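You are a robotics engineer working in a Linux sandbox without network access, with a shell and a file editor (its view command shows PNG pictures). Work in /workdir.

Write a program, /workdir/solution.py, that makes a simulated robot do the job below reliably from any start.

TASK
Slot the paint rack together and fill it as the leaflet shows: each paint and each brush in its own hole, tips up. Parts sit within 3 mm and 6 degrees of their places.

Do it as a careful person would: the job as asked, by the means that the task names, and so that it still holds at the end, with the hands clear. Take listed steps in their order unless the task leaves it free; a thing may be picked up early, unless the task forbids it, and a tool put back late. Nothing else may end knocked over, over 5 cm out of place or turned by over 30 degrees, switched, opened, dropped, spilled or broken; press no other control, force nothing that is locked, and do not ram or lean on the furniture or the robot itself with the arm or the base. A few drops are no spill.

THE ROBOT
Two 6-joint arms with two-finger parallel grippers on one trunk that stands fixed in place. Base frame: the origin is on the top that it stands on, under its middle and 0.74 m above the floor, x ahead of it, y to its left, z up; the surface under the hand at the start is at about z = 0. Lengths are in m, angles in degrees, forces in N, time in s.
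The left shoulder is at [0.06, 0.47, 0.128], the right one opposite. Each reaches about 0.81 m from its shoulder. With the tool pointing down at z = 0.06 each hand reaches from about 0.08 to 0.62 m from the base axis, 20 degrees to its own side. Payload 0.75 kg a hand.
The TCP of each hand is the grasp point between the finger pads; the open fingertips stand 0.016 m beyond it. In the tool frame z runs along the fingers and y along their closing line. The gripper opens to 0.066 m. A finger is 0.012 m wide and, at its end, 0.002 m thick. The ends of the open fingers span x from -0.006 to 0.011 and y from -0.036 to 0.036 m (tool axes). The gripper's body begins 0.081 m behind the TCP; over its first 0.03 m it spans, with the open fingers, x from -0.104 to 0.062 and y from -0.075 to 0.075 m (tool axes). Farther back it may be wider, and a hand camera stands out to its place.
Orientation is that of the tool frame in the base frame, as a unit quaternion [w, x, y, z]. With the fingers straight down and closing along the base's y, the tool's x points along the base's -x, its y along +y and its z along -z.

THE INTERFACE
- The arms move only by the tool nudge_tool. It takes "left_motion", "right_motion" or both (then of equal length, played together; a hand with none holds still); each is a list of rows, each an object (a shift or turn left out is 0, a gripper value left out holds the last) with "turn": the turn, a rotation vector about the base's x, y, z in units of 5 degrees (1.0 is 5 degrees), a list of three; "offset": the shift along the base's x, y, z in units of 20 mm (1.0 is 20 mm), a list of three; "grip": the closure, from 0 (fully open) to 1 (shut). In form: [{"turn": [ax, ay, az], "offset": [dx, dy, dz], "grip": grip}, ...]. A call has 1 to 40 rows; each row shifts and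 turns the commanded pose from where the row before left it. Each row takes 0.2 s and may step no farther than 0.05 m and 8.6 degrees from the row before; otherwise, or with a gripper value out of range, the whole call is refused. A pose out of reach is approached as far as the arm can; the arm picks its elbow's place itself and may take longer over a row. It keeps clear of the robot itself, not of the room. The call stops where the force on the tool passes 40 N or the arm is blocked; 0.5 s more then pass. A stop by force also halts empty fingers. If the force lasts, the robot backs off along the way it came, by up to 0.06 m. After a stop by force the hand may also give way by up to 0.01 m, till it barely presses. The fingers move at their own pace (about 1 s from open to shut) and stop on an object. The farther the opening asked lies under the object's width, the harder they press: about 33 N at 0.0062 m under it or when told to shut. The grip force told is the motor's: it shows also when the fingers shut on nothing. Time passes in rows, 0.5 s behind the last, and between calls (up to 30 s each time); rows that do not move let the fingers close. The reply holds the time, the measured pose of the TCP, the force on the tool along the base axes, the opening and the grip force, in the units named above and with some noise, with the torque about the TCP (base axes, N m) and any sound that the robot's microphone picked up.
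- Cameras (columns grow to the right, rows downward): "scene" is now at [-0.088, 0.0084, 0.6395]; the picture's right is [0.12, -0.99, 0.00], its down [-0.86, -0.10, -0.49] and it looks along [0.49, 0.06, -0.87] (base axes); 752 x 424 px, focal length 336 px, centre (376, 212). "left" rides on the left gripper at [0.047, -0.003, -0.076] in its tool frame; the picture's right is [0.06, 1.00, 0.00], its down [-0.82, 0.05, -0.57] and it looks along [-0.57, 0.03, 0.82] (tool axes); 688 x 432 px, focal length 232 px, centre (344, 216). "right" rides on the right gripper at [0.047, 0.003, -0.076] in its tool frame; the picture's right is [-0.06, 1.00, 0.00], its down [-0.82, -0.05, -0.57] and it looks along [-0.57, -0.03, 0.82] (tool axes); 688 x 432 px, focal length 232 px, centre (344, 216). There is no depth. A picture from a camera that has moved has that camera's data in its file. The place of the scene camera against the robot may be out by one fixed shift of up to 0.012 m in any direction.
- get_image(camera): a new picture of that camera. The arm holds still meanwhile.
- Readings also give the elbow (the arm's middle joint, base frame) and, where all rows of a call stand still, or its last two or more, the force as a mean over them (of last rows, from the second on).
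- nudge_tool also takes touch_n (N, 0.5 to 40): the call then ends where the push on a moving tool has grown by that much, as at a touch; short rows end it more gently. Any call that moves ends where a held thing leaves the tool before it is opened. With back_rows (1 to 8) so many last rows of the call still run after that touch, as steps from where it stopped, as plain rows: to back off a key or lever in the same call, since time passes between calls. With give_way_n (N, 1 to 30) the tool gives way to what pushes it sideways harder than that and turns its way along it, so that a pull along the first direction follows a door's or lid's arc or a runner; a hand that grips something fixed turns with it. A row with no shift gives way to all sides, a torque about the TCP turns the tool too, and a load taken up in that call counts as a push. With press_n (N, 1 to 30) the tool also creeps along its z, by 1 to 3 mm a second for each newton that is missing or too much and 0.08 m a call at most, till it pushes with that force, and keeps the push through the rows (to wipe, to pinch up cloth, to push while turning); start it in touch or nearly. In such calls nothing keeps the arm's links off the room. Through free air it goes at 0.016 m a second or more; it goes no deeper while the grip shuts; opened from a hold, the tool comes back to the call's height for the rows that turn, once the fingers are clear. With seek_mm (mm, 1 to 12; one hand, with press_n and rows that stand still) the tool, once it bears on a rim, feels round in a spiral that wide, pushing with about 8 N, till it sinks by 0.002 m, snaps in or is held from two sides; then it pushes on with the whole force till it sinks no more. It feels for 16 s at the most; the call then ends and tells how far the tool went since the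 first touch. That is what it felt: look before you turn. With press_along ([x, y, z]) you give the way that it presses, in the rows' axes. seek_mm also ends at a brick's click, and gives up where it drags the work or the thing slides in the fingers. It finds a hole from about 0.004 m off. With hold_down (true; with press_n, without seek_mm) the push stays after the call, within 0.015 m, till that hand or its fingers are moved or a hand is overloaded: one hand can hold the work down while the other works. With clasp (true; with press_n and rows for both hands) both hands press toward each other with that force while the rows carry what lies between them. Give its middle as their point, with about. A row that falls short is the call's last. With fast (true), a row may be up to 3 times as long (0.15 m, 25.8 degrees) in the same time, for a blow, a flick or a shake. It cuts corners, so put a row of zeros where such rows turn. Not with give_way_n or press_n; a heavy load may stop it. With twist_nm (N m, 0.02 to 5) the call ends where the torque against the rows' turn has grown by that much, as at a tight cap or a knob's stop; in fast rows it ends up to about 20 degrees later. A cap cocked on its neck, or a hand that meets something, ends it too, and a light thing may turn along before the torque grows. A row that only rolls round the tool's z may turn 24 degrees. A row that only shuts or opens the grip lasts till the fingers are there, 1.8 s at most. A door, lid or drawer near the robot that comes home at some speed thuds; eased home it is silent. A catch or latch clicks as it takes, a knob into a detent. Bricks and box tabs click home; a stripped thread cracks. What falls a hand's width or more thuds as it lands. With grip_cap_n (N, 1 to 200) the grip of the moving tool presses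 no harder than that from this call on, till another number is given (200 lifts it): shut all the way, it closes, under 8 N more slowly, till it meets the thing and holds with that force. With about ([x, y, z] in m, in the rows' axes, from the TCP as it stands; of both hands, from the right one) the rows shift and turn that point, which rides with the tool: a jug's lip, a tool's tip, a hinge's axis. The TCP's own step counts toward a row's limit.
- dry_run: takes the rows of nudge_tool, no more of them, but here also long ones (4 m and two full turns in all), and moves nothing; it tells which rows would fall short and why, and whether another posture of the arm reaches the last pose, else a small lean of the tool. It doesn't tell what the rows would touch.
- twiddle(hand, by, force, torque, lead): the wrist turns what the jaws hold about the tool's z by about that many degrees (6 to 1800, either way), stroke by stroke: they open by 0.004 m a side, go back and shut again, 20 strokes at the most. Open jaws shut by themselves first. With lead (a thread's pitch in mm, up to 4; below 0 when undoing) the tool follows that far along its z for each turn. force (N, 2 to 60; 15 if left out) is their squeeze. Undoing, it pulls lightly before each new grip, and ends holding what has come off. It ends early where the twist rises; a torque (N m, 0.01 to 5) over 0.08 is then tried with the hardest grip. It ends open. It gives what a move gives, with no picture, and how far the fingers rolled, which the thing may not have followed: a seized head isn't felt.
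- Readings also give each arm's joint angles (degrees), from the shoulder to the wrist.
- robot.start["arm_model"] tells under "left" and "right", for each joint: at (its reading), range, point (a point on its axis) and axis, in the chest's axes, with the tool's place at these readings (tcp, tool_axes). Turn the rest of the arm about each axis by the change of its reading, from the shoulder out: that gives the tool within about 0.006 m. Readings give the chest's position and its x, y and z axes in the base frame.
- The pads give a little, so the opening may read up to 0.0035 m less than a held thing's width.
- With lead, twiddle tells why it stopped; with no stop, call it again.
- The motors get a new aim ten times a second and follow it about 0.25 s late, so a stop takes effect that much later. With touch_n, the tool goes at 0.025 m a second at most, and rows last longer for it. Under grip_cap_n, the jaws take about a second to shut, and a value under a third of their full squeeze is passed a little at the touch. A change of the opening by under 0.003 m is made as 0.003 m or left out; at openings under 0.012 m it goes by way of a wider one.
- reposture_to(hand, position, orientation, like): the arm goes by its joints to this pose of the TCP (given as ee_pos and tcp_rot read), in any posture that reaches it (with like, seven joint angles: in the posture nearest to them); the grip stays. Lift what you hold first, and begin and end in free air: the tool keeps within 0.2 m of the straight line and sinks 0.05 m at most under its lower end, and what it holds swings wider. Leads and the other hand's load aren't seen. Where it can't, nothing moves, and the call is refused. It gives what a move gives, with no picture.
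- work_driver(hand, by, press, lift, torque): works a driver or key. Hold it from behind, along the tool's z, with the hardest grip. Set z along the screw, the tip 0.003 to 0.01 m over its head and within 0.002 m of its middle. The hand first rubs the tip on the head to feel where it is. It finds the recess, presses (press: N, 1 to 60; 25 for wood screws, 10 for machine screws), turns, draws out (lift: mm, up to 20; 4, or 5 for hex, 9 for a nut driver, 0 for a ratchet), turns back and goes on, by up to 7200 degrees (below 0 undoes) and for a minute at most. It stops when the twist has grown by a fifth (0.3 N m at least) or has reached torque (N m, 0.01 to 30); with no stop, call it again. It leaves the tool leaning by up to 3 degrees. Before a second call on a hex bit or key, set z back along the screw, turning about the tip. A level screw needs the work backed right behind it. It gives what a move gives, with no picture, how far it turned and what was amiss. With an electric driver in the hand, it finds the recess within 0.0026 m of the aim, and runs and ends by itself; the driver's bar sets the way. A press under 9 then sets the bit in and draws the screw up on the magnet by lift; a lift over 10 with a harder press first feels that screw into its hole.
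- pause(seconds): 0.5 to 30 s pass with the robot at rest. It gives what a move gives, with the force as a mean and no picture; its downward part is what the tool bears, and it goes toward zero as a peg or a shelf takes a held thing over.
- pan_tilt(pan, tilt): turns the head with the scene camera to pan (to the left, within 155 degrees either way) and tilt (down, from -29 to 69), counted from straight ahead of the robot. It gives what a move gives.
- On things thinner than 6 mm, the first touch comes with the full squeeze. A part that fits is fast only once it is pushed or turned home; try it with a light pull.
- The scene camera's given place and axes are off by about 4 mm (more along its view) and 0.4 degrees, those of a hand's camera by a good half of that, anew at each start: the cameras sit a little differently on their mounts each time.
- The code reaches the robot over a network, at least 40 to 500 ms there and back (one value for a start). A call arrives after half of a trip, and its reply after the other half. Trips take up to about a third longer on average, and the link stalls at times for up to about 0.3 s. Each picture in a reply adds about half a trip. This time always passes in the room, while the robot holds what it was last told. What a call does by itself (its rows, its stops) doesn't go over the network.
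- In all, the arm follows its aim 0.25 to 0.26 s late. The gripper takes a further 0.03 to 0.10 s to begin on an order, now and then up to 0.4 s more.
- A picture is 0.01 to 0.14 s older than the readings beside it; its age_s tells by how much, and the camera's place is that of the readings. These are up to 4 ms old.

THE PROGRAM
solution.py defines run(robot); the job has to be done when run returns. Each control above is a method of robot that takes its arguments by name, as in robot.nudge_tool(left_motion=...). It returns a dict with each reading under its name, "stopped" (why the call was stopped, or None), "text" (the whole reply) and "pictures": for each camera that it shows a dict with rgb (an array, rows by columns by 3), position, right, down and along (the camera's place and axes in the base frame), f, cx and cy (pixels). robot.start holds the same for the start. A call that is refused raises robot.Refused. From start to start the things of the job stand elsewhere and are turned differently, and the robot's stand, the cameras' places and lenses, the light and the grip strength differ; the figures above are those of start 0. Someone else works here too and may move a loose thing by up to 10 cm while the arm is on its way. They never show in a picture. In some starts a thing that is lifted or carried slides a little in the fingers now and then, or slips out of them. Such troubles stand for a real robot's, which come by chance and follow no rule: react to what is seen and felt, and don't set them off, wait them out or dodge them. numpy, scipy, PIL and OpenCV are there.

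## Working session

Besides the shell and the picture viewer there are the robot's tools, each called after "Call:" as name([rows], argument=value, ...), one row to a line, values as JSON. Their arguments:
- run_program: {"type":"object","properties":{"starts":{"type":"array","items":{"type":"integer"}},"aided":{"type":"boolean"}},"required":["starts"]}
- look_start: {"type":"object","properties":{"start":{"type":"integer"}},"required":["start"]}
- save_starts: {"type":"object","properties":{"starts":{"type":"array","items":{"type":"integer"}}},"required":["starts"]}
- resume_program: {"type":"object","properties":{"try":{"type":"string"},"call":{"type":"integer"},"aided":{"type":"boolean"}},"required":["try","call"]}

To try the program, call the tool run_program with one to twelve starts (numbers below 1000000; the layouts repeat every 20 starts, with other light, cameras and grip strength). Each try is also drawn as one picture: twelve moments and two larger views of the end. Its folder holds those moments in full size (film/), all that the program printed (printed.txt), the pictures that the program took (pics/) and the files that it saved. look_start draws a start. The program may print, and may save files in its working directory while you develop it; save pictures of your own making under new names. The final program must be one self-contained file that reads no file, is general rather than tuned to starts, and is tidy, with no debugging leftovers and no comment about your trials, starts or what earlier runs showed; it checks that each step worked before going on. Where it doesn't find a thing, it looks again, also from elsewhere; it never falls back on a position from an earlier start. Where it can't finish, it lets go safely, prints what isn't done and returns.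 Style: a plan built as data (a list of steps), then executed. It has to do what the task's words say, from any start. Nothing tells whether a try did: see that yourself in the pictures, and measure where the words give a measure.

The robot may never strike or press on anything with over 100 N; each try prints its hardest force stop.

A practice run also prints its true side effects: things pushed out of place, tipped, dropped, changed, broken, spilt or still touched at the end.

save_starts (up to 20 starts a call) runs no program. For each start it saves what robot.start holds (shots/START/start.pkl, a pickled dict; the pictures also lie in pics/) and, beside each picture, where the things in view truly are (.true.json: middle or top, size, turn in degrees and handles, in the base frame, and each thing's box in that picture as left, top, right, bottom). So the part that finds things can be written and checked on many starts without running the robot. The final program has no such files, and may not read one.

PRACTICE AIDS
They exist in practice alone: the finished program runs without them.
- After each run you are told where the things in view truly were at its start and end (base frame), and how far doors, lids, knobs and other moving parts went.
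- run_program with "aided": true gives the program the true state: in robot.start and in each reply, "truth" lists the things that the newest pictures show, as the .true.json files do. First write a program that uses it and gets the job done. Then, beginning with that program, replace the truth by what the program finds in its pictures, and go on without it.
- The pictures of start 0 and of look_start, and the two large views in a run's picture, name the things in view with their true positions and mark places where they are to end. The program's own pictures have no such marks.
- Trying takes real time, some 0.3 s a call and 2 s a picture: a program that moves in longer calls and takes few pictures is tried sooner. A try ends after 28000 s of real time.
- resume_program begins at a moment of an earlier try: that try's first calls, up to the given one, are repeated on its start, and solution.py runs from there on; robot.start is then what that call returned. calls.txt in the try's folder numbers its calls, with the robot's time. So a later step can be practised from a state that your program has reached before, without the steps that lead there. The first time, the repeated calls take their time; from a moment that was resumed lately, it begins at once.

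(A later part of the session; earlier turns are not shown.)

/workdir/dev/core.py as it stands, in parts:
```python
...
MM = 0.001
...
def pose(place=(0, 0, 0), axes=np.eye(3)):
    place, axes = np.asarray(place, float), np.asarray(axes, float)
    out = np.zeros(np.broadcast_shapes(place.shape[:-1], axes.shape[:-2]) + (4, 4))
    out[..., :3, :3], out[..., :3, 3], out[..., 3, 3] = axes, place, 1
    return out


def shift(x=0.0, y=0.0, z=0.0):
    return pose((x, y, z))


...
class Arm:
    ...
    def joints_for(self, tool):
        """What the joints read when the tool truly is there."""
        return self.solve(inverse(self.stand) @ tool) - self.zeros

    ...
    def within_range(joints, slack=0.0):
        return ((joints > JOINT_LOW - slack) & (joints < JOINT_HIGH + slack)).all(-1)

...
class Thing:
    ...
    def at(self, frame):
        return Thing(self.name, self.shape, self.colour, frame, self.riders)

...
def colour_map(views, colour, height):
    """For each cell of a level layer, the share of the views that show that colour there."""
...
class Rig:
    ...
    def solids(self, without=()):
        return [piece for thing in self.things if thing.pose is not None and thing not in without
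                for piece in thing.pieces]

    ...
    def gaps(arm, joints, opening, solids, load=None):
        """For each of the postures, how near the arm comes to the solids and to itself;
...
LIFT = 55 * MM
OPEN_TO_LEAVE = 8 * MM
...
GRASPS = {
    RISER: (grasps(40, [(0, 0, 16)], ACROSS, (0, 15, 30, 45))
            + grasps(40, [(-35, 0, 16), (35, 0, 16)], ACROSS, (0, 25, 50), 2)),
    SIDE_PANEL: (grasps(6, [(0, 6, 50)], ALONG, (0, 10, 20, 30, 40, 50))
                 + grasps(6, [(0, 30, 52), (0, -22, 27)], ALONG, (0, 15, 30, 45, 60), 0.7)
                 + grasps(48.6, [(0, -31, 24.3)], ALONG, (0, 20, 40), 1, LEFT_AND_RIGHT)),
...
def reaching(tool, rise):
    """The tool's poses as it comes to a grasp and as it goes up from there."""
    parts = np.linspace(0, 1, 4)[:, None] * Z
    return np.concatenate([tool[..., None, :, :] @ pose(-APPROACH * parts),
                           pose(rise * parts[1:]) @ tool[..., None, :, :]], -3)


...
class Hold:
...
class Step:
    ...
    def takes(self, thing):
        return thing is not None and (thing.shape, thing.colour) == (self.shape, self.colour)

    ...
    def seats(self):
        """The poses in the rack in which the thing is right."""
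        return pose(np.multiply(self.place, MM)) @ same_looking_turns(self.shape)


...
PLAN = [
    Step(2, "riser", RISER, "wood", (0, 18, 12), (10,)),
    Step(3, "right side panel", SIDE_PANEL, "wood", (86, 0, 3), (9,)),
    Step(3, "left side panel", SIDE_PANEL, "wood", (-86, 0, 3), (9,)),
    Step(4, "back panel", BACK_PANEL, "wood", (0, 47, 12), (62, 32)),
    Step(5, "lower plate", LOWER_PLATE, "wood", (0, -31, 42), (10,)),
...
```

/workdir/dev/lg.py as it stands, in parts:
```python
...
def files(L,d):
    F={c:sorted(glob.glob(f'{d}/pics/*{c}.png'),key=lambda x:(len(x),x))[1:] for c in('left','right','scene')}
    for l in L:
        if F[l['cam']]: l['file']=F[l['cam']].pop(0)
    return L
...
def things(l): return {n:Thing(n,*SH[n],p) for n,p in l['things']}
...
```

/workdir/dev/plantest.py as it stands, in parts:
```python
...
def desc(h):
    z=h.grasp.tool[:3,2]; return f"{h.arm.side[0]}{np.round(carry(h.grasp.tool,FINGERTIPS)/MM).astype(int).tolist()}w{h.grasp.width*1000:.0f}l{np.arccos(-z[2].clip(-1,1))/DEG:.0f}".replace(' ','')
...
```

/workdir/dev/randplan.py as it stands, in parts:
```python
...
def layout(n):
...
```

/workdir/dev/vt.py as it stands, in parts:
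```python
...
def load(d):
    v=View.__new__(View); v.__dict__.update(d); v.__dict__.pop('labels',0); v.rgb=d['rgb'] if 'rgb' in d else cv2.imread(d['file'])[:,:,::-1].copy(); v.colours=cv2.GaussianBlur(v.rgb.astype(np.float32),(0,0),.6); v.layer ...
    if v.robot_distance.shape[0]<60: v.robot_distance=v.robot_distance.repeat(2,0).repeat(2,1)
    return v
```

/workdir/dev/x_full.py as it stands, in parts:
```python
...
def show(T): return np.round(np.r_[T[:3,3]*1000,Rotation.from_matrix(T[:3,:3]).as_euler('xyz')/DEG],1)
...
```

```bash
cd /workdir && cat src/90_work.py src/95_plan.py; cat dev/randplan.py
```

```text
# ------------------------------------------------------------------------------------------------
# The work: taking a thing, bringing it to the rack and sliding it in
# ------------------------------------------------------------------------------------------------

LAST_LOOK = 24 * MM
TURNED = 10 * DEG  # a thing that has turned this far in the fingers needs a new route

# How a thing may have slid in the fingers: down and sideways (mm), and about their closing line (degrees).
SMALL_SLIDES = [(drop, 0, 0) for drop in (0, -6, -3, 3, 6, 10, 15)] + [(2, 0, turn) for turn in (-16, -8, 8, 16)]
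LARGE_SLIDES = (list(itertools.product((0, 7), (0,), range(-96, 97, 8)))
                + list(itertools.product((-12, 0, 7, 14, 21), (-21, -14, -7, 0, 7, 14, 21), (0,))))


@dataclass(eq=False)
class Step:
    picture: int    # of the leaflet; the steps of one picture may be taken in any order
    name: str
    shape: Shape
    colour: str
    place: tuple    # where its foot belongs in the rack (mm)
    entries: tuple  # the heights over that place (mm) at which it enters a slot or hole

    def takes(self, thing):
        return thing is not None and (thing.shape, thing.colour) == (self.shape, self.colour)

    @property
    def rise(self):
        return max(self.entries[0] + 20, 52) * MM

    @property
    def seats(self):
        """The poses in the rack in which the thing is right."""
        return pose(np.multiply(self.place, MM)) @ same_looking_turns(self.shape)


def seated(thing, seat, leeway):
    """Whether the thing is in its seat, give or take the play of its slots or holes."""
    miss = np.abs(thing.middle - thing.at(seat).middle)
    return miss[2] < leeway and length(miss[:2]) < 6 * MM and apart(thing.pose, seat)[1] < 7 * DEG


class Worker(Planner):
    def __init__(self, robot, parts):
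        super().__init__(robot, parts)
        self.taken_from = {}

    # ---- taking and leaving ----

    def approach(self, thing, hold):
        arm, grasp = hold.arm, hold.grasp
        self.travel(arm, arm.joints_for(thing.pose @ grasp.tool @ shift(z=-APPROACH)), grasp.opening)

    def close_on(self, thing, hold):
        arm, grasp, tips = hold.arm, hold.grasp, pose(FINGERTIPS)
        for short in (14 * MM, 0):
            self.line(arm, thing.pose @ grasp.tool @ shift(z=-short), 3 * MM)
            self.settle(arm, thing.pose @ grasp.tool @ shift(z=-short) @ tips, tips,
                        (2, 2, 4, 2, 2, 2) if short else (0.8, 0.8, 1, 1.5, 1.5, 1.5))
        if apart(arm.tool @ tips, thing.pose @ grasp.tool @ tips)[0] < 4 * MM:
            self.grip(arm, 0)
        if not -3.5 * MM < arm.opening - grasp.width < 2 * MM:
            self.failed_grasps.append((thing, grasp))
            self.leave(arm, grasp.opening)
            raise Setback("the fingers did not close on it")

    def leave(self, arm, opening=None):
        arm.held = None
        self.relax(arm)
        self.grip(arm, opening or arm.opening + OPEN_TO_LEAVE)
        self.line(arm, arm.tool @ shift(z=-APPROACH), 4 * MM)

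    def take(self, thing, hold):
        arm = hold.arm
        self.approach(thing, hold)
        self.measure(thing, self.look(arm))
        self.line(arm, thing.pose @ hold.grasp.tool @ shift(z=-LAST_LOOK), 4 * MM)
        self.measure(thing, self.look(arm))
        self.close_on(thing, hold)
        arm.held, arm.in_hand, self.taken_from[thing] = thing, inverse(arm.tool) @ thing.pose, thing.pose
        for part in self.trunk:
            if clearance(thing.balls, [part]) < 8 * MM and not self.homes(thing):
                self.line(arm, pose(unit((thing.middle - part.pose[:3, 3]) * (1, 1, 0)) * 6 * MM) @ arm.tool, 3 * MM)
        self.line(arm, shift(z=LIFT) @ arm.tool, 4 * MM)
        views = self.look(arm, None)
        found = self.find_in_hand(arm, views)
        if found.match > GOOD_MATCH and apart(thing.pose, found.pose)[1] > TURNED:
            self.measure_held(arm, views)

    def set_down(self, hold):
        arm, thing = hold.arm, hold.arm.held
        self.travel(arm, arm.joints_for(shift(z=LIFT) @ hold.end @ inverse(arm.in_hand)))
        self.lower(arm, hold.end, (40, 20) if self.homes(thing) else (12,))
        thing.pose = hold.end
        self.leave(arm)

    def hand_over(self, thing, giver, taker):
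        self.park(taker.arm)
        self.travel(giver.arm, giver.arm.joints_for(giver.end @ inverse(giver.arm.in_hand)))
        self.approach(thing, taker)
        self.measure_held(giver.arm, self.look(*self.arms, None))
        self.close_on(thing, taker)
        taker.arm.held, taker.arm.in_hand = thing, inverse(taker.arm.tool) @ thing.pose
        self.leave(giver.arm, giver.grasp.opening)

    def get_hold(self, thing, holds):
        """Goes through the holds of a route and returns the last one."""
        if not self.holding(thing):
            self.take(thing, holds[0])
        for giver, taker in zip(holds, holds[1:]):
            if giver.in_the_air:
                self.hand_over(thing, giver, taker)
            else:
                self.set_down(giver)
                self.park(self.other(taker.arm))
                self.take(thing, taker)
        return holds[-1]

    def find_in_hand(self, arm, views):
        thing, tips = arm.held, arm.tool @ pose(FINGERTIPS)
        down = -tips[2, :3]
        for slides in (SMALL_SLIDES, SMALL_SLIDES + LARGE_SLIDES):
            found = fit_widely(thing, views, self.solids([thing]), tips, (1.5, 1, 1.5, 1.5, 2.5, 1.5),
                               [pose((drop * down + aside * np.cross(down, Y)) * MM) @ spin(1, turn * DEG)
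                                for drop, aside, turn in slides])
            if found.match > GOOD_MATCH:
                break
        return found

    def measure_held(self, arm, views):
        """Measures how the thing sits in the fingers, also if it has slid in them."""
        thing, found = arm.held, self.find_in_hand(arm, views)
        if found.match < LEAST_MATCH:
            raise Setback("it can't be made out in the fingers")
        angle = apart(thing.pose, found.pose)[1]
        thing.pose, arm.in_hand = found.pose, inverse(arm.tool) @ found.pose
        if angle > TURNED:
            raise Setback("it has turned in the fingers")

    # ---- sliding in ----

    def watch(self, arm, seat):
        """Brings the other hand's camera to where it sees the thing and the rack, out of the arm's way."""
        helper, thing, tool = self.other(arm), arm.held, seat @ inverse(arm.in_hand)
        solids = self.surroundings(helper, [thing, self.base])
        for joints in arm.joints_for(reaching(tool, 0)[[0, 3]]):
            solids += arm_solids(arm, joints, arm.opening)
        self.go_and_see(helper, [thing, self.base], solids)

    def lower(self, arm, seat, entries):
        """Steers the held thing down through its slots or holes; tells whether it came home."""
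        thing = arm.held
        half_length = thing.shape.bounds[1][:2].max()
        tolerance = np.array([0.5, 0.5, 1.5, 0.9, 0.9, min(0.5 * MM / half_length / DEG, 2)])

        def height():
            return (thing.pose[2, 3] - seat[2, 3]) / MM

        for entry in (*entries, 0):
            if height() > entry + 9:
                self.line(arm, shift(z=(entry + 6) * MM) @ seat @ inverse(arm.in_hand), 3 * MM)
            if entry:
                self.settle(arm, shift(z=(entry + 4) * MM) @ seat, arm.in_hand, tolerance * (1, 1, 2, 1, 1, 1))
            stalls = 0
            while height() > (entry - 5 if entry else 2.5 if stalls > 4 else 1.2 if stalls > 1 else -0.7):
                before = height()
                self.settle(arm, shift(z=(before - 2.5) * MM) @ seat, arm.in_hand, tolerance, tries=1)
                stalls += height() > before - 0.4
                if stalls > 9:
                    return height() < min(entries[-1] - 3, 8)
        return True

    def slide_in(self, arm, step, end):
        thing, place = arm.held, inverse(self.base.pose) @ end

        def over_seat(height):
            return shift(z=height) @ self.base.pose @ place @ inverse(arm.in_hand)

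        def measure_both():
            views = self.look(*self.arms)
            self.measure(self.base, views)
            self.measure_held(arm, views)

        self.travel(arm, arm.joints_for(over_seat(step.rise)))
        self.watch(arm, end)
        measure_both()
        self.line(arm, over_seat(step.rise))
        for _ in range(3):
            self.line(arm, over_seat((step.entries[0] + 10) * MM), 4 * MM)
            measure_both()
            if self.lower(arm, self.base.pose @ place, step.entries):
                measure_both()
                if seated(thing, self.base.pose @ place, 6 * MM):
                    thing.pose = self.base.pose @ place
                    return self.leave(arm)
            self.line(arm, shift(z=max(over_seat(step.rise)[2, 3] - arm.tool[2, 3], 0)) @ arm.tool, 4 * MM)
        raise Setback("it would not slide in")

    def seen_seated(self, thing, place, views):
        """Measures the rack with the thing in its place, then the thing by itself."""
        rack = Thing("rack", BASE, pose=self.base.pose, riders=(*self.base.riders, thing.at(place)))
        found = refine(rack, views, self.solids([self.base, thing]))
        if found.match > LEAST_MATCH:
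            self.base.pose = found.pose
        thing.pose = self.base.pose @ place
        found = fit_widely(thing, views, self.solids([thing]), pose(thing.middle), (1, 1, 1, 1.5, 1.5, 0.7),
                           [shift(z=z * MM) for z in (0, 4, 9)])
        thing.pose = found.pose
        return found.match > LEAST_MATCH and seated(thing, self.base.pose @ place, 3.5 * MM)

    def check_seated(self, arm, thing):
        place = inverse(self.base.pose) @ thing.pose
        if not self.seen_seated(thing, place, self.look(*self.arms)):
            self.go_and_see(arm, [thing, self.base], self.surroundings(arm, [thing, self.base]))
            if not self.seen_seated(thing, place, self.look(*self.arms, None)):
                raise Setback("it does not sit in its place")
        self.things.remove(thing)
        self.base.riders += (thing.at(place),)

    # ---- a whole step, and what to do when it fails ----

    def carry_out(self, step):
        things = [thing for thing in self.things if step.takes(thing)]
        things = [thing for thing in things if self.holding(thing)] or things
        self.take_stock(self.base, *things)
        routes = [(self.route(thing, self.base.pose @ step.seats, step.rise), thing) for thing in things]
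        holds, thing = min(routes, key=lambda route: len(route[0]) if route[0] else np.inf)
        if not holds:
            raise Setback("no arm can bring it to its place")
        last = self.get_hold(thing, holds)
        self.slide_in(last.arm, step, last.end)
        self.check_seated(last.arm, thing)

    def put_back(self, thing):
        """Puts a held thing back where it was taken from, or else on the bare mat."""
        was = self.taken_from[thing]
        still_free = not covered(thing.at(was), self.solids([thing]))
        holds = (still_free and self.route(thing, was @ same_looking_turns(thing.shape), LIFT)
                 or self.route(thing, self.free_places(thing), LIFT))
        if not holds:
            raise Setback("there is no place to put it down")
        self.set_down(self.get_hold(thing, holds))

    def empty_hands(self):
        for arm in self.arms:
            if arm.held:
                self.put_back(arm.held)
        for arm in self.arms:
            self.park(arm)

    def recover(self):
        """Brings both hands up into free air after a setback."""
        self.take_readings(self.robot.pause(seconds=1))
        for arm in sorted(self.arms, key=lambda arm: arm.held is not None):
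            if self.gaps(arm, arm.joints, arm.opening, self.surroundings(arm), arm.load) < 8 * MM:
                if arm.held:
                    self.line(arm, shift(z=LIFT) @ arm.tool, 4 * MM)
                else:
                    self.leave(arm)
            higher = arm.joints_for(straight(arm.tool, shift(z=max(0.22 - arm.tool[2, 3], 0)) @ arm.tool, 8 * MM))
            free = self.gaps(arm, higher, arm.opening, self.surroundings(arm)) > 8 * MM
            if free[0]:
                self.follow(arm, higher[np.logical_and.accumulate(free)])
            if not arm.aim_known:
                self.anchor(arm)

    def attempt(self, name, action, *arguments):
        """Tells whether the action went through; if not, the hands are freed for the next one."""
        try:
            action(*arguments)
            return True
        except Setback as setback:
            print(f"{name}: {setback}")
        for _ in range(3):
            with suppress(Setback):
                self.recover()
                break
        return False


# ------------------------------------------------------------------------------------------------
# The leaflet, step by step
# ------------------------------------------------------------------------------------------------

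PLAN = [
    Step(2, "riser", RISER, "wood", (0, 18, 12), (10,)),
    Step(3, "right side panel", SIDE_PANEL, "wood", (86, 0, 3), (9,)),
    Step(3, "left side panel", SIDE_PANEL, "wood", (-86, 0, 3), (9,)),
    Step(4, "back panel", BACK_PANEL, "wood", (0, 47, 12), (62, 32)),
    Step(5, "lower plate", LOWER_PLATE, "wood", (0, -31, 42), (10,)),
    Step(5, "upper plate", UPPER_PLATE, "wood", (0, 18, 74), (10,)),
    Step(6, "black paint", BOTTLE, "black", (-60, 18, 42), (38,)),
    Step(6, "grey paint", BOTTLE, "grey", (-20, 18, 42), (38,)),
    Step(6, "white paint", BOTTLE, "white", (20, 18, 42), (38,)),
    Step(6, "yellow paint", BOTTLE, "yellow", (60, 18, 42), (38,)),
    Step(7, "brown paint", BOTTLE, "brown", (-20, -31, 12), (36,)),
    Step(7, "green paint", BOTTLE, "green", (20, -31, 12), (36,)),
    Step(8, "orange brush", BRUSH, "orange", (-60, -31, 3), (45, 9)),
    Step(8, "teal brush", BRUSH, "teal", (60, -31, 3), (45, 9)),
]
ATTEMPTS = 7
FRESH_GRASP_AFTER = 4


def execute(worker, plan):
    """Carries out the steps in the leaflet's order and returns those that it could not do."""
    failures = dict.fromkeys(plan, 0)
    while failures and max(failures.values()) < ATTEMPTS:
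        in_hand = [step for step in failures if any(step.takes(arm.held) for arm in worker.arms)]
        step = min(in_hand or failures, key=lambda step: (step.picture, failures[step]))
        if worker.attempt(step.name, worker.carry_out, step):
            del failures[step]
        else:
            failures[step] += 1
            if failures[step] == FRESH_GRASP_AFTER:
                worker.attempt(step.name, worker.empty_hands)
    return list(failures)


def run(robot):
    worker = Worker(robot, [Thing(step.name, step.shape, step.colour) for step in PLAN])
    surveyed = any(worker.attempt("looking round", worker.first_survey) for _ in range(ATTEMPTS))
    left = execute(worker, PLAN) if surveyed else PLAN
    any(worker.attempt("clearing the hands", worker.empty_hands) for _ in range(ATTEMPTS))
    if left:
        print("Not done:", ", ".join(step.name for step in left))
    else:
        worker.attempt("last look", worker.check_rack)
import sys; sys.path.insert(0,'/workdir')
from dev.plantest import *
from multiprocessing import Pool
np.set_printoptions(precision=0)
def bare(s,extra):
    P=np.stack(np.meshgrid(MAP_X,MAP_Y,.008,0,indexing='ij'),-1)[:,:,0]
    s.bare_mat=(clearance(P,s.solids()+s.trunk+extra)>.008)&(P[...,0,0]>-.11)&(P[...,0,1]>-.635)
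def layout(n):
    g=np.random.default_rng(n); U=g.uniform; s=world(n%20)
    if n<20:
        s.leaflet.pose=on_table(max(s.base.pose[0,3]+.16,.47),0,-90*DEG); bare(s,[block('rest',(.25,-.34,0),(.42,-.15,.014))]); return s
    for t in s.things: t.pose=None
    rest=block('rest',(-.065,-.086,0),(.065,.086,.014),shift(U(.26,.4),U(-.27,-.22)))
    def put(t,f,gap=.012,extra=[rest]):
        for k in range(3000):
            T=f(); 
            if clearance(t.at(T).balls,s.solids()+s.trunk+s.walls+extra)>gap and (t.shape is LEAFLET or min(length(T[:2,3]-a.shoulder[:2]) for a in s.arms)<.6): break
        t.pose=T
    bx=U(.25,.38); put(s.leaflet,lambda:on_table(U(.44,.53),U(-.03,.06),U(-92,-88)*DEG),.002)
    put(s.base,lambda:on_table(bx,U(-.03,.04),U(-95,-85)*DEG) if U()<.4 else on_table(U(.15,.4),U(-.07,.07),U(0,7)))
    put(s.holder,lambda:on_table(U(.32,.45),U(.2,.31),U(-118,-62)*DEG),.029); put(s.brush_stand,lambda:on_table(U(.39,.6),U(-.37,-.22),U(-25,32)*DEG))
    k=0
    for t in s.things[4:]:
        if t.shape is BACK_PANEL: t.pose=s.homes(t)[2]
        elif t.shape is SIDE_PANEL: t.pose=s.homes(t)[k]@spin(2,np.pi); k+=1
        elif t.shape is BRUSH: t.pose=s.homes(t)['teal' in t.name]
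    for t in s.things[4:]:
        if t.shape is RISER: put(t,lambda:on_table(U(-.03,.3),U(-.36,-.05),U(0,7)),.003)
        elif t.shape in PLATES:
            if U()<.5: put(t,lambda:rest.pose@on_table(U(-.06,.06),U(-.05,.05),g.normal(90,15)*DEG,.014),.004,[])
            else: put(t,lambda:on_table(U(.03,.62),U(-.48,.06),U(0,7)),.008)
        elif t.shape is BOTTLE: put(t,lambda:on_table(U(0,.56),U(-.12,.42),U(0,7))@STANCES[BOTTLE][int(U()<.06)][0],.015)
    bare(s,[rest]); return s
def one(n):
    s=layout(n); out=[]; t0=time.time()
    if hasattr(s,'hindrances'): out+=prepare(s)
    for p in PLAN:
        t1=time.time()
        R=[(s.route(t,s.base.pose@p.seats,p.rise),t) for t in s.things if p.takes(t)]
        H,t=min(R,key=lambda r:len(r[0]) if r[0] else 99)
        if not H or len(H)>1: out.append(p.name.split()[0]+':'+('NONE'+('(lying)' if t.pose[2,2]<.5 else '') if not H else ''.join('>' if h.in_the_air else '_' for h in H[:-1]))+(f'({time.time()-t1:.0f}s)' if time.time()-t1>5 else ''))
        s.things.remove(t); s.base.riders+=(t.at(p.seats[0]),)
    return f"{n} {' '.join(out)}"+(f" B{show(s.base.pose)[[0,1,5]]}" if 'NONE' in ''.join(out) else '')
if __name__=='__main__':
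    with Pool(2) as p: print(*p.map(one,eval(sys.argv[1]),1),sep=' | ')
```

```bash
cd /workdir && cat dev/plantest.py dev/lg.py dev/x_full.py issues.sh seg.sh brief.sh build.py sub.py; ls runs | tail -30
```

```text
import sys; sys.path.insert(0,'/workdir')
from dev.vt import *
import json,types
def world(n):
    r=types.SimpleNamespace(start=pickle.load(open(f'/workdir/shots/{n}/start.pkl','rb')))
    s=Worker(r,[Thing(p.name,p.shape,p.colour) for p in PLAN]); T={}
    for c in ['scene','left','right']:
        for t in json.load(open(f'/workdir/shots/{n}/pics/000_{c}.true.json'))['things']: T[(t['name'],tuple(t['centre']))]=t
    T=list(T.values()); br=[t for t in T if 'short' in t['name']]; sd=[t for t in T if 'side' in t['name']][0]
    T+=[dict(name='stand',centre=[*np.mean([b['centre'] for b in br],0)[:2],.02],yaw=br[0]['yaw']+90,tilt=0),dict(name='holder',centre=[*sd['centre'][:2],.0125],yaw=sd['yaw']+90,tilt=0),dict(name='leaflet',centre=[.58,0,.133],yaw=-91,tilt=0)]
    for th in s.things:
        k='side' if 'side' in th.name else 'stand' if 'stand' in th.name else th.name.split()[0]
        t=[x for x in T if k in x['name']][0]; T.remove(t); c=np.array(t['centre'])
        if k=='base': c[2]=.006
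        tl=spin(0,t['tilt']*DEG) if t['tilt']>10 else np.eye(4)
        th.pose=pose(c)@spin(2,t['yaw']*DEG)@tl@pose(-np.mean(th.shape.bounds,0))
    s.walls=[block("wall", (-2, 0.585, -1), (2, 2, 2)), block("wall", (0.69, -2, -1), (2, 2, 2))]
    for a in s.arms: a.joints=PARKED
    return s
def desc(h):
    z=h.grasp.tool[:3,2]; return f"{h.arm.side[0]}{np.round(carry(h.grasp.tool,FINGERTIPS)/MM).astype(int).tolist()}w{h.grasp.width*1000:.0f}l{np.arccos(-z[2].clip(-1,1))/DEG:.0f}".replace(' ','')
if __name__=='__main__':
  for n in map(int,sys.argv[1:]):
    s=world(n); out=[]; t0=time.time()
    for p in PLAN:
        t1=time.time()
        R=[(s.route(t,s.base.pose@p.seats,p.rise),t) for t in s.things if (t.shape,t.colour)==(p.shape,p.colour)]
        H,t=min(R,key=lambda r:len(r[0]) if r[0] else 99)
        if not H or len(H)>1 or H[0].grasp.cost>1.2: out.append(p.name.split()[0]+':'+('NONE' if not H else '>'.join(map(desc,H)))+(f'({time.time()-t1:.0f}s)' if time.time()-t1>3 else ''))
        s.things.remove(t); s.base.riders+=(t.at(p.seats[0]),)
    print(n,round(time.time()-t0),' '.join(out),flush=True)
import sys; sys.path.insert(0,'/workdir')
from dev.vt import *
import glob,types
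np.set_printoptions(precision=1)
SH={p.name:(p.shape,p.colour) for p in PLAN}; SH.update({'base':(BASE,'wood'),'holder':(HOLDER,'wood'),'leaflet':(LEAFLET,'white'),'brush stand':(BRUSH_STAND,'wood')})
def files(L,d):
    F={c:sorted(glob.glob(f'{d}/pics/*{c}.png'),key=lambda x:(len(x),x))[1:] for c in('left','right','scene')}
    for l in L:
        if F[l['cam']]: l['file']=F[l['cam']].pop(0)
    return L
def log(r): d=glob.glob(f'/workdir/runs/{r}*')[0]; return files(pickle.load(open(d+'/log.pkl','rb')),d)
def things(l): return {n:Thing(n,*SH[n],p) for n,p in l['things']}
def truth(l,k): return [t for t in l['truth'] or [] if k in t['name']]
def pic(l,name,sc=4,over=True,T=None):
    D=things(l); t=D.pop(name); v=load(l)
    if T is not None: t=t.at(T)
    a=draw(v,[t],list(D.values()),sc=sc,mask=False,crop=False) if over else cv2.resize(v.rgb[:,:,::-1],None,fx=sc,fy=sc,interpolation=cv2.INTER_CUBIC)
    lo,hi=t.shape.bounds; P=(v.pixels(carry(t.pose,np.array(list(itertools.product(*zip(lo,hi))))))+.5)*sc
    lo=np.clip(P.min(0)-20,0,v.size*sc-40).astype(int); hi=np.clip(P.max(0)+20,40,v.size*sc).astype(int); return a[lo[1]:hi[1],lo[0]:hi[0]]
def strip(ims,f='v/a.jpg',H=520,W=300):
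    ims=[a if a.shape[0]>a.shape[1] else np.rot90(a) for a in ims]; ims=[cv2.resize(a,None,fx=min(1,H/a.shape[0],W/a.shape[1]),fy=min(1,H/a.shape[0],W/a.shape[1]),interpolation=3) for a in ims]
    h=max(i.shape[0] for i in ims); im=np.hstack([np.pad(i,((0,h-i.shape[0]),(0,2),(0,0))) for i in ims]); cv2.imwrite('/workdir/'+f,(255*(im/255)**.75).astype('u1'))
import pickle,time,traceback
np.set_printoptions(suppress=True,linewidth=200,legacy='1.25',precision=1)
def show(T): return np.round(np.r_[T[:3,3]*1000,Rotation.from_matrix(T[:3,:3]).as_euler('xyz')/DEG],1)
class Spy:
    def __init__(s,r): s.r=r; s.start=r.start; s.Refused=r.Refused; s.truth={}; s.note(r.start); s.last=None; s.n=0; s.t=0; s.trace=[]
    def note(s,rep):
        for t in rep.get('truth') or []: s.truth[(t['name'],tuple(t['centre']) if 'side' in t['name'] else 0)]=t
    def __getattr__(s,k):
        def f(**kw):
            s.n+=1; rep=getattr(s.r,k)(**kw); s.note(rep); s.last=rep; s.t=rep.get('time',s.t)
            s.trace.append((s.n,k,kw,{a:b for a,b in rep.items() if a!='pictures'}))
            x=[l for l in rep['text'].split('\n') if not l.startswith(('left_','right_','chest','head','time','left joints','right joints','stops so far'))]
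            if x and k!='get_image': print('  !!',s.n,x,rep['left_width'],rep['right_width'])
            return rep
        return f
LOG=[]; W=[]
_fit=fit
def fit(t,views,others,pivot,spread):
    f=_fit(t,views,others,pivot,spread)
    if not W[0].quiet>1: print('   . fit' if W[0].quiet else '  fit',t.name,[v.id for v in views],difference(t.pose,f.pose)/UNITS,round(f.match,2),int(f.edges))
    return f
_fw=fit_widely
def fit_widely(t,views,*a):
    q=W[0].quiet; W[0].quiet=2; f=_fw(t,views,*a); W[0].quiet=q; k='side' if 'side' in t.name else t.name.split()[0]
    c=[x['centre'] for v in views for x in LOG[v.id]['truth'] or [] if k in x['name']]; e=min([carry(f.pose,np.mean(t.shape.bounds,0))-x for x in c],key=length,default=np.zeros(3))/MM
    if q<2: print('  fitw',t.name,[v.id for v in views],difference(t.pose,f.pose)/UNITS,round(f.match,2),int(f.edges),'err',e)
    return f
_Worker=Worker
class Worker(_Worker):
    seat=None; quiet=0
    def __init__(s,r,*a): W.append(s); _Worker.__init__(s,Spy(r),*a)
    def view_from(s,a):
        v=_Worker.view_from(s,a); v.id=len(LOG); v.cam=a.side if a else 'scene'
        LOG.append(dict({k:x for k,x in v.__dict__.items() if k not in('colours','layers')},things=[(t.name,t.pose) for t in s.solids()],truth=s.robot.last.get('truth'),call=s.robot.n,tools=[x.tool for x in s.arms])); return v
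    def lower(s,a,seat,*e):
        n=s.robot.n; s.seat=seat
        try: r=_Worker.lower(s,a,seat,*e)
        finally: s.seat=None
        print(' lower',r,n,s.robot.n-n,show(inverse(seat)@a.held.pose),'tips',carry(inverse(a.in_hand),FINGERTIPS)/MM,a.opening); return r
    def send(s,a,*k,**kw):
        r=_Worker.send(s,a,*k,**kw)
        if s.seat is not None: print('   .',s.robot.n,show(inverse(s.seat)@a.held.pose),s.robot.last[a.side+'_wrist_force'])
        return r
    def get_hold(s,t,H):
        print(' route',s.robot.n,'>'.join(f"{'_' if not h.in_the_air and h is not H[-1] else ''}{h.arm.side[0]}{np.round(carry(h.grasp.tool,FINGERTIPS)/MM).astype(int).tolist()}w{h.grasp.width*1000:.0f}l{np.arccos(-h.grasp.tool[2,2].clip(-1,1))/DEG:.0f}".replace(' ','') for h in H)); return _Worker.get_hold(s,t,H)
    def close_on(s,t,h):
        n=s.robot.n
        try: _Worker.close_on(s,t,h)
        finally: print('  closed',n,s.robot.n-n,show(inverse(t.pose@h.grasp.tool)@h.arm.tool),h.arm.opening)
    def review(s,V):
        s.quiet=1
        try: g=_Worker.review(s,V)
        finally: s.quiet=0
        if g: print('GONE',[t.name for t in g],[v.id for v in V])
        return g
    def identify(s,V):
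        M=s.missing(); pickle.dump(([LOG[v.id] for v in V],list(s.robot.truth.values())),open(f'survey{s.robot.n}.pkl','wb')); s.quiet=2; t0=time.process_time(); _Worker.identify(s,V)
        print('FOUND',s.robot.n,round(time.process_time()-t0),'; '.join(t.name+(' NONE' if t.pose is None else f" {show(t.pose) if len(M)<5 else ''}{refine(t,V,s.solids([t])).match:.2f}") for t in M)); s.quiet=0
    def check_rack(s):
        s.quiet=1; _Worker.check_rack(s)
    def carry_out(s,p):
        print('STEP',p.name,s.robot.n,round(s.robot.t),round(time.time()-T0)); return _Worker.carry_out(s,p)
_run=run; T0=time.time()
def run(robot):
    try: _run(robot)
    except Exception: print(traceback.format_exc())
    print('END',W[0].robot.n,round(time.time()-T0),round(time.process_time()))
    pickle.dump(LOG,open('log.pkl','wb')); pickle.dump(W[0].robot.trace,open('trace.pkl','wb')); print('\n'*3000)
#!/bin/bash
# only the unusual lines of a batch
for d in $(ls -d /workdir/runs/${1}*); do echo "== $(basename $d)"; grep -v -e '^$' -e '^   \.' -e '^  fit' -e '^  closed' -e '^STEP' -e 'lower True' -e '^ route [0-9]* [^>]*$' $d/printed.txt | sed -E 's/^FOUND 5[0-9] ([0-9]+) .*/&/' | awk '/^FOUND (4|5)[0-9] / && !/NONE/ {next} {print}' | cut -c1-${2:-170} | uniq -c | sed 's/^ *1 //'; done
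#!/bin/bash
awk "/^STEP/{p=0} /^STEP $2/{p=1} p" /workdir/runs/$1*/printed.txt | grep -v -e '^$' -e '^   \.' | cut -c1-130 | head -${3:-14}
#!/bin/bash
for d in $(ls -d /workdir/runs/${1}*); do echo "== $(basename $d)"; grep -v -e '^$' -e '^   \.' -e '^  fit' -e '^  closed' $d/printed.txt | cut -c1-${2:-200}; done
import glob,sys
s=''.join(open(f).read() for f in sorted(glob.glob('/workdir/src/*.py')))
open('/workdir/dev/core.py','w').write(s)
for x in sys.argv[1:]: s+='\n\n'+open(f'/workdir/dev/{x}.py').read()
open('/workdir/solution.py','w').write(s.rstrip('\n')+'\n')
print(len(s.splitlines()),'lines')
import glob
def sub(f,*pairs):
    f=(glob.glob('/workdir/src/'+f+'*')+glob.glob('/workdir/dev/'+f+'*'))[0]; s=open(f).read()
    for a,b in pairs:
        if isinstance(a,tuple):
            i=s.index(a[0]); j=s.index(a[1],i+1) if a[1] else len(s); s=s[:i]+b+s[j:]
        else:
            assert a in s,(f,a); s=s.replace(a,b)
    open(f,'w').write(s)
007_start19
008_start19
009_start7
010_start19
011_start7
012_start7
013_start7
014_start7
015_start7
016_start7
017_start7
018_start22
018_start27
018_start28
019_start20
019_start21
019_start23
019_start24
019_start28
019_start30
020_start28
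021_start28
022_start25
022_start26
022_start29
022_start31
022_start32
022_start33
022_start34
022_start37
```

View /workdir/shots/17/pics/000_scene.png

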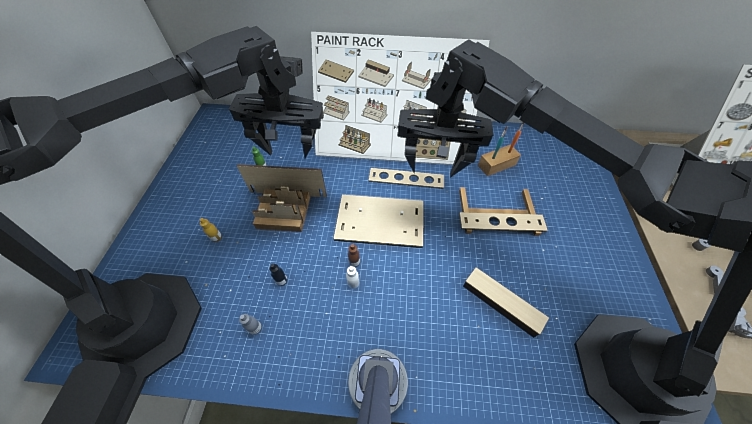

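```bash
cd /workdir && export OMP_NUM_THREADS=1 && cat > dev/why.py <<'E'
import sys; sys.path.insert(0,'/workdir')
from dev.randplan import *
def upto(n,word):
    s=layout(n)
    for p in PLAN:
        t=[t for t in s.things if p.takes(t)][0]
        if word in p.name: return s,p,t
        s.things.remove(t); s.base.riders+=(t.at(p.seats[0]),)
def culprit(s,arm,tool,rise,op,t):
    P=arm.joints_for(reaching(tool,rise))
    if not arm.within_range(P).all(): return -99,'range'
    return min((round(s.gaps(arm,P,op,[x]).min()/MM,1),x.name) for x in s.solids([t])+s.trunk+s.walls+[s.table.at(shift(z=-4*MM))])
def why(n,word):
    s,p,t=upto(n,word); print(n,word,show(t.pose),'base',show(s.base.pose))
    for arm in s.arms:
        A=sorted([(*culprit(s,arm,t.pose@g.tool,LIFT,g.opening,t),desc(Hold(arm,g))) for g in GRASPS[t.shape]])[::-1]
        print('  pick',A[:3],sum(a[0]>1 for a in A))
        A=sorted([(*culprit(s,arm,s.base.pose@e@g.tool,p.rise,g.width+OPEN_TO_LEAVE,t),desc(Hold(arm,g))) for g in GRASPS[t.shape] for e in p.seats[:2]])[::-1]
        print('  put ',A[:3],sum(a[0]>1 for a in A))
if __name__=='__main__':
    for a in sys.argv[1:]: n,w=a.split(':'); why(int(n),w)
E
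python3 dev/why.py 11:teal 13:upper 13:teal 17:upper 24:riser 31:upper 58:upper 63:lower 2>&1 | sed 's/np.float64//g'
```

```text
11 teal [ 520. -209.    1.    0.    0. -102.] base [259.  54.   0.   0.   0.  83.]
  pick [(-99, 'range', 'l[0,0,92]w10l60'), (-99, 'range', 'l[0,0,92]w10l60'), (-99, 'range', 'l[0,0,92]w10l60')] 0
  put  [(25.4, 'green paint', 'l[0,0,92]w10l45'), (24.8, 'upper plate', 'l[0,0,92]w10l30'), (24.7, 'upper plate', 'l[0,0,92]w10l30')] 139
  pick [(-0.6, 'leaflet', 'r[0,0,92]w10l15'), (-1.4, 'leaflet', 'r[0,0,92]w10l30'), (-1.5, 'leaflet', 'r[0,0,92]w10l30')] 0
  put  [(20.6, 'green paint', 'r[0,0,92]w10l30'), (20.2, 'upper plate', 'r[0,0,92]w10l30'), (14.6, 'green paint', 'r[0,0,92]w10l30')] 19
13 upper [457.  42.   0.   0.   0. 109.] base [313.  27.   0.   0.   0. -86.]
  pick [(-0.3, 'back panel', 'l[0,0,3]w14l16'), (-2.0, 'leaflet', 'l[60,0,4]w44l0'), (-4.0, 'leaflet', 'l[60,0,4]w44l0')] 0
  put  [(20.7, 'back panel', 'l[0,0,3]w14l24'), (20.7, 'back panel', 'l[0,0,3]w14l24'), (20.6, 'back panel', 'l[0,0,3]w14l16')] 16
  pick [(-15.4, 'back panel', 'r[0,0,3]w14l24'), (-20.3, 'leaflet', 'r[-60,0,4]w44l20'), (-20.7, 'leaflet', 'r[30,0,3]w44l45')] 0
  put  [(20.7, 'back panel', 'r[0,0,3]w14l24'), (20.7, 'back panel', 'r[0,0,3]w14l24'), (20.6, 'back panel', 'r[0,0,3]w14l16')] 12
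13 teal [ 551. -210.    1.    0.    0. -104.] base [313.  27.   0.   0.   0. -86.]
  pick [(-99, 'range', 'l[0,0,92]w10l60'), (-99, 'range', 'l[0,0,92]w10l60'), (-99, 'range', 'l[0,0,92]w10l60')] 0
  put  [(25.4, 'green paint', 'l[0,0,92]w10l45'), (25.4, 'green paint', 'l[0,0,92]w10l45'), (25.0, 'green paint', 'l[0,0,92]w10l60')] 76
  pick [(-6.9, 'leaflet', 'r[0,0,56]w7l60'), (-7.0, 'leaflet', 'r[0,0,56]w7l60'), (-7.2, 'leaflet', 'r[0,0,92]w10l60')] 0
  put  [(25.4, 'green paint', 'r[0,0,92]w10l45'), (25.4, 'green paint', 'r[0,0,92]w10l45'), (25.0, 'green paint', 'r[0,0,92]w10l60')] 150
17 upper [487. -32.   0.   0.   0. -92.] base [346.  25.   0.   0.   0. -90.]
  pick [(-15.4, 'leaflet', 'l[-30,0,3]w44l20'), (-16.3, 'leaflet', 'l[-30,0,4]w44l30'), (-16.5, 'leaflet', 'l[-60,0,4]w44l20')] 0
  put  [(20.7, 'back panel', 'l[0,0,3]w14l24'), (20.7, 'back panel', 'l[0,0,3]w14l24'), (20.6, 'back panel', 'l[0,0,3]w14l16')] 16
  pick [(-6.4, 'back panel', 'r[0,0,3]w14l16'), (-12.9, 'leaflet', 'r[60,0,4]w44l0'), (-12.9, 'leaflet', 'r[60,0,4]w44l0')] 0
  put  [(20.7, 'back panel', 'r[0,0,3]w14l24'), (20.7, 'back panel', 'r[0,0,3]w14l24'), (20.6, 'back panel', 'r[0,0,3]w14l16')] 8
24 riser [ 210. -302.    0.    0.    0.   86.] base [252.  62.   0.   0.   0.  12.]
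  pick [(-6.3, 'upper plate', 'l[35,0,16]w40l50'), (-99, 'range', 'l[35,0,16]w40l50'), (-99, 'range', 'l[35,0,16]w40l50')] 0
  put  [(13.8, 'base', 'l[35,0,16]w40l0'), (13.8, 'base', 'l[35,0,16]w40l0'), (13.8, 'base', 'l[35,0,16]w40l0')] 52
  pick [(-2.5, 'upper plate', 'r[-35,0,16]w40l0'), (-2.5, 'upper plate', 'r[-35,0,16]w40l0'), (-3.0, 'upper plate', 'r[0,0,16]w40l0')] 0
  put  [(13.8, 'base', 'r[35,0,16]w40l0'), (13.8, 'base', 'r[35,0,16]w40l0'), (13.8, 'base', 'r[-35,0,16]w40l0')] 28
31 upper [437. -19.   0.   0.   0. -87.] base [337. -18.   0.   0.   0. -85.]
  pick [(-8.0, 'left side panel', 'l[-60,0,4]w44l40'), (-8.0, 'left side panel', 'l[-60,0,3]w44l40'), (-9.1, 'back panel', 'l[-30,0,3]w44l30')] 0
  put  [(20.7, 'back panel', 'l[0,0,3]w14l24'), (20.7, 'back panel', 'l[0,0,3]w14l24'), (20.6, 'back panel', 'l[0,0,3]w14l16')] 12
  pick [(-5.2, 'back panel', 'r[0,0,3]w14l8'), (-9.7, 'back panel', 'r[0,0,3]w14l16'), (-10.8, 'back panel', 'r[0,0,3]w14l8')] 0
  put  [(20.7, 'back panel', 'r[0,0,3]w14l24'), (20.7, 'back panel', 'r[0,0,3]w14l24'), (20.6, 'back panel', 'r[0,0,3]w14l16')] 14
58 upper [ 538. -112.    0.    0.    0.   88.] base [282. -20.   0.   0.   0. -90.]
  pick [(-99, 'range', 'l[60,0,4]w44l40'), (-99, 'range', 'l[60,0,4]w44l40'), (-99, 'range', 'l[60,0,4]w44l20')] 0
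  put  [(20.7, 'back panel', 'l[0,0,3]w14l24'), (20.7, 'back panel', 'l[0,0,3]w14l24'), (20.6, 'back panel', 'l[0,0,3]w14l16')] 16
  pick [(0.4, 'leaflet', 'r[-60,0,3]w44l40'), (-11.1, 'leaflet', 'r[-60,0,4]w44l40'), (-13.5, 'leaflet', 'r[-30,0,3]w44l45')] 0
  put  [(20.7, 'back panel', 'r[0,0,3]w14l24'), (20.7, 'back panel', 'r[0,0,3]w14l24'), (20.6, 'back panel', 'r[0,0,3]w14l16')] 16
63 lower [ 576. -195.    0.    0.    0.  -66.] base [276. -10.   0.   0.   0. -91.]
  pick [(-99, 'range', 'l[60,0,4]w44l40'), (-99, 'range', 'l[60,0,4]w44l40'), (-99, 'range', 'l[60,0,4]w44l20')] 0
  put  [(24.0, 'riser', 'l[0,0,3]w14l24'), (24.0, 'riser', 'l[0,0,3]w14l24'), (23.8, 'riser', 'l[0,0,3]w14l8')] 52
  pick [(-22.3, 'leaflet', 'r[-30,0,3]w44l45'), (-22.5, 'leaflet', 'r[60,0,4]w44l0'), (-23.0, 'leaflet', 'r[0,0,3]w44l20')] 0
  put  [(24.0, 'riser', 'r[0,0,3]w14l24'), (24.0, 'riser', 'r[0,0,3]w14l24'), (23.8, 'riser', 'r[0,0,3]w14l8')] 56
```

```bash
cd /workdir && export OMP_NUM_THREADS=1 && cat dev/findtest.py dev/vt.py; ls runs/022_start26 runs/022_start34; python3 - <<'E'
from dev.lg import *
d=sorted(glob.glob('runs/022_start26/survey*.pkl'),key=lambda x:(len(x),x))[0]
L,T=pickle.load(open(d,'rb')); L=files(L,'runs/022_start26')
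print(len(L),[ (l['cam'],np.round(l['eye'],2).tolist()) for l in L])
E
```

```text
import sys; sys.path.insert(0,'/workdir')
from dev.lg import *
import glob,types
def lookout():
    r=types.SimpleNamespace(start=pickle.load(open('/workdir/shots/7/start.pkl','rb')))
    return Worker(r,[Thing(p.name,p.shape,p.colour) for p in PLAN])
if __name__=='__main__':
  for a in [d for x in sys.argv[1:] for d in sorted(glob.glob(f'/workdir/runs/{x}*'))]:
    L,T=pickle.load(open(sorted(glob.glob(f'{a}/survey*.pkl'),key=lambda x:(len(x),x))[0],'rb')); V=[load(l) for l in files(L,a)]; s=lookout(); t0=time.time(); s.find_bounds(V); s.identify(V); out=[]
    for t in s.things:
        k='side' if 'side' in t.name else 'stand' if 'stand' in t.name else t.name.split()[0]; c=[x['centre'] for x in T if k in x['name']]
        if t.pose is None: out.append(f'{k} NONE'); continue
        e=min([length(carry(t.pose,np.mean(t.shape.bounds,0))-x) for x in c],default=-.001)*1000
        out.append(f"{k} {refine(t,V,s.solids([t])).match:.2f}"+(f' ERR{e:.0f}' if e>8 else ''))
    print(a[14:],round(time.time()-t0),'; '.join(out))
  tile([draw(V[i],s.solids(),sc=2,crop=False,mask=False)[:500,300:1200] for i in (-1,)],1)
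from dev.rect import *
import time
def mkview(l):
    balls=np.vstack([carry_balls(l['tool'][h],hand_balls(l['open'][h])) for h in l['tool']])
    v=View(l['pic'],cam(l),balls); v.rgb=l['pic']['rgb']; return v
def draw(v,things,others=[],sc=2,crop=True,mask=True):
    im=cv2.resize(v.rgb[:,:,::-1],None,fx=sc,fy=sc,interpolation=cv2.INTER_CUBIC); A=[]
    if mask:
        m=cv2.resize(np.isfinite(v.robot_distance).astype(np.uint8),None,fx=sc*COARSE,fy=sc*COARSE,interpolation=0)
        cv2.drawContours(im,cv2.findContours(m,cv2.RETR_LIST,1)[0],-1,(255,0,255),1)
    for t in things:
        p,a,k=edges_of(t,v.eye); ok=v.shows(p)&~hidden(p,v.eye,things+others)
        for q,kk in zip((v.pixels(p[ok])+.5)*sc-.5,k[ok]):
            A.append(q); u,w=np.round(q).astype(int); im[w,u]=[(0,0,255),(0,255,0),(255,0,255),(0,255,255),(0,255,255),(0,0,255)][kk]
            if sc>=2: cv2.circle(im,(u,w),1,[(0,0,255),(0,255,0),(255,0,255),(0,255,255),(0,255,255),(0,0,255)][kk],-1)
    if crop and A:
        lo=np.maximum(np.min(A,0)-25,0).astype(int); hi=(np.max(A,0)+25).astype(int); im=im[lo[1]:hi[1],lo[0]:hi[0]]
    return im
def show(T): return np.round(np.r_[T[:3,3]*1000,Rotation.from_matrix(T[:3,:3]).as_euler('xyz')/DEG],2)
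def residuals(thing,views):
    # mean outward miss (mm) per straight edge of the light faces
    out={}
    for v,t in zip(views,thing):
        p,a,k=edges_of(t,v.eye); ok=v.shows(p)&~hidden(p,v.eye,[t])&(k>0); p,a,k=p[ok],a[ok],k[ok]
        n=(a@v.camera[:3,:3])[:,:2]; sc=v.focus/((p-v.eye)@v.camera[:3,2])/length(n)
        s,pl=steps_across(v,v.pixels(p),unit(n),k,5); j=(s/(1+.02*pl**2)).argmax(1); m=pl[np.arange(len(p)),j]; g=s.max(1)>.3
        loc=carry(inverse(t.pose),p); R=t.shape.rims; ii=cdist(loc,R[:,0]).argmin(1); o=np.cross(R[ii,1],R[ii,2])
        m=m/sc/((o@t.pose[:3,:3].T)*a).sum(1)
        for q,oo,mm in zip(loc[g],o[g],m[g]):
            ax=np.abs(oo).argmax()
            if abs(oo[ax])>.9999: out.setdefault(('xyz'[ax],round(q[ax]*1000,1)),[]).append((q[ax]+mm*oo[ax])*1000)
            else: out.setdefault(('round',round(q[0]*50)*20 if abs(abs(q[0])-.06)<.005 else 0),[]).append(mm*1000)
    print('; '.join(f"{k[0]}{k[1]}:{np.median(x):.2f}({len(x)})" for k,x in sorted(out.items())))
def load(d):
    v=View.__new__(View); v.__dict__.update(d); v.__dict__.pop('labels',0); v.rgb=d['rgb'] if 'rgb' in d else cv2.imread(d['file'])[:,:,::-1].copy(); v.colours=cv2.GaussianBlur(v.rgb.astype(np.float32),(0,0),.6); v.layers={}
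    if v.robot_distance.shape[0]<60: v.robot_distance=v.robot_distance.repeat(2,0).repeat(2,1)
    return v
runs/022_start26:
calls.txt
film
film.png
log.pkl
pics
printed.txt
solution.py
survey55.pkl
survey923.pkl
trace.pkl

runs/022_start34:
calls.txt
film
film.png
log.pkl
pics
printed.txt
solution.py
survey352.pkl
survey55.pkl
trace.pkl
18 [('left', [0.26, 0.16, 0.31]), ('right', [0.29, -0.11, 0.33]), ('left', [0.23, 0.2, 0.3]), ('left', [0.14, 0.15, 0.29]), ('left', [0.22, 0.19, 0.3]), ('left', [0.32, 0.34, 0.31]), ('left', [0.39, 0.38, 0.32]), ('left', [0.35, 0.32, 0.34]), ('right', [0.23, -0.2, 0.3]), ('right', [0.14, -0.15, 0.29]), ('right', [0.22, -0.19, 0.31]), ('right', [0.29, -0.28, 0.3]), ('right', [0.32, -0.34, 0.31]), ('right', [0.39, -0.38, 0.32]), ('right', [0.35, -0.32, 0.34]), ('left', [0.31, 0.39, 0.38]), ('right', [0.31, -0.39, 0.39]), ('scene', [-0.08, 0.01, 0.63])]
```

```bash
cd /workdir && export OMP_NUM_THREADS=1 && python3 dev/findtest.py 022_start26 022_start34; python3 - <<'E'
from dev.lg import *
ims=[]
for r,col,h in (('26','white',5),('34','grey',38)):
    a='runs/022_start'+r
    d=sorted(glob.glob(a+'/survey*.pkl'),key=lambda x:(len(x),x))[0]
    L,T=pickle.load(open(d,'rb')); V=[load(l) for l in files(L,a)]
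    m=colour_map(V,col,h); n=sum(v.layers[h]>=0 for v in V); w=colour_map(V,'wood',h)
    ims+= [np.dstack([m,np.maximum(m,w*.6),np.maximum(m,w)])[::-1,::-1]*255, cv2.applyColorMap((np.clip(n,0,6)*42).astype('u1'),cv2.COLORMAP_VIRIDIS)[::-1,::-1]]
cv2.imwrite('v/a.jpg',np.vstack([np.hstack(ims[:2]),np.hstack(ims[2:])]))
E
```

```text
022_start26 28 leaflet NONE; base 1.00; holder 0.94; stand NONE; back 0.80; riser 0.99; side 0.76; side 0.73; lower 0.96; upper 0.97; black 0.77; grey 0.78; white 0.85; yellow 0.81; brown 0.82; green 0.81; orange NONE; teal NONE
022_start34 27 leaflet 0.93; base 1.00; holder 0.95; stand 0.95; back 0.91; riser 0.99; side 0.79; side 0.76; lower 0.95; upper 0.98; black 0.82; grey NONE; white 0.86; yellow 0.86; brown 0.80; green 0.87; orange 0.87; teal 0.91[ WARN:0@3.423] global loadsave.cpp:1063 imwrite_ Unsupported depth image for selected encoder is fallbacked to CV_8U.
```

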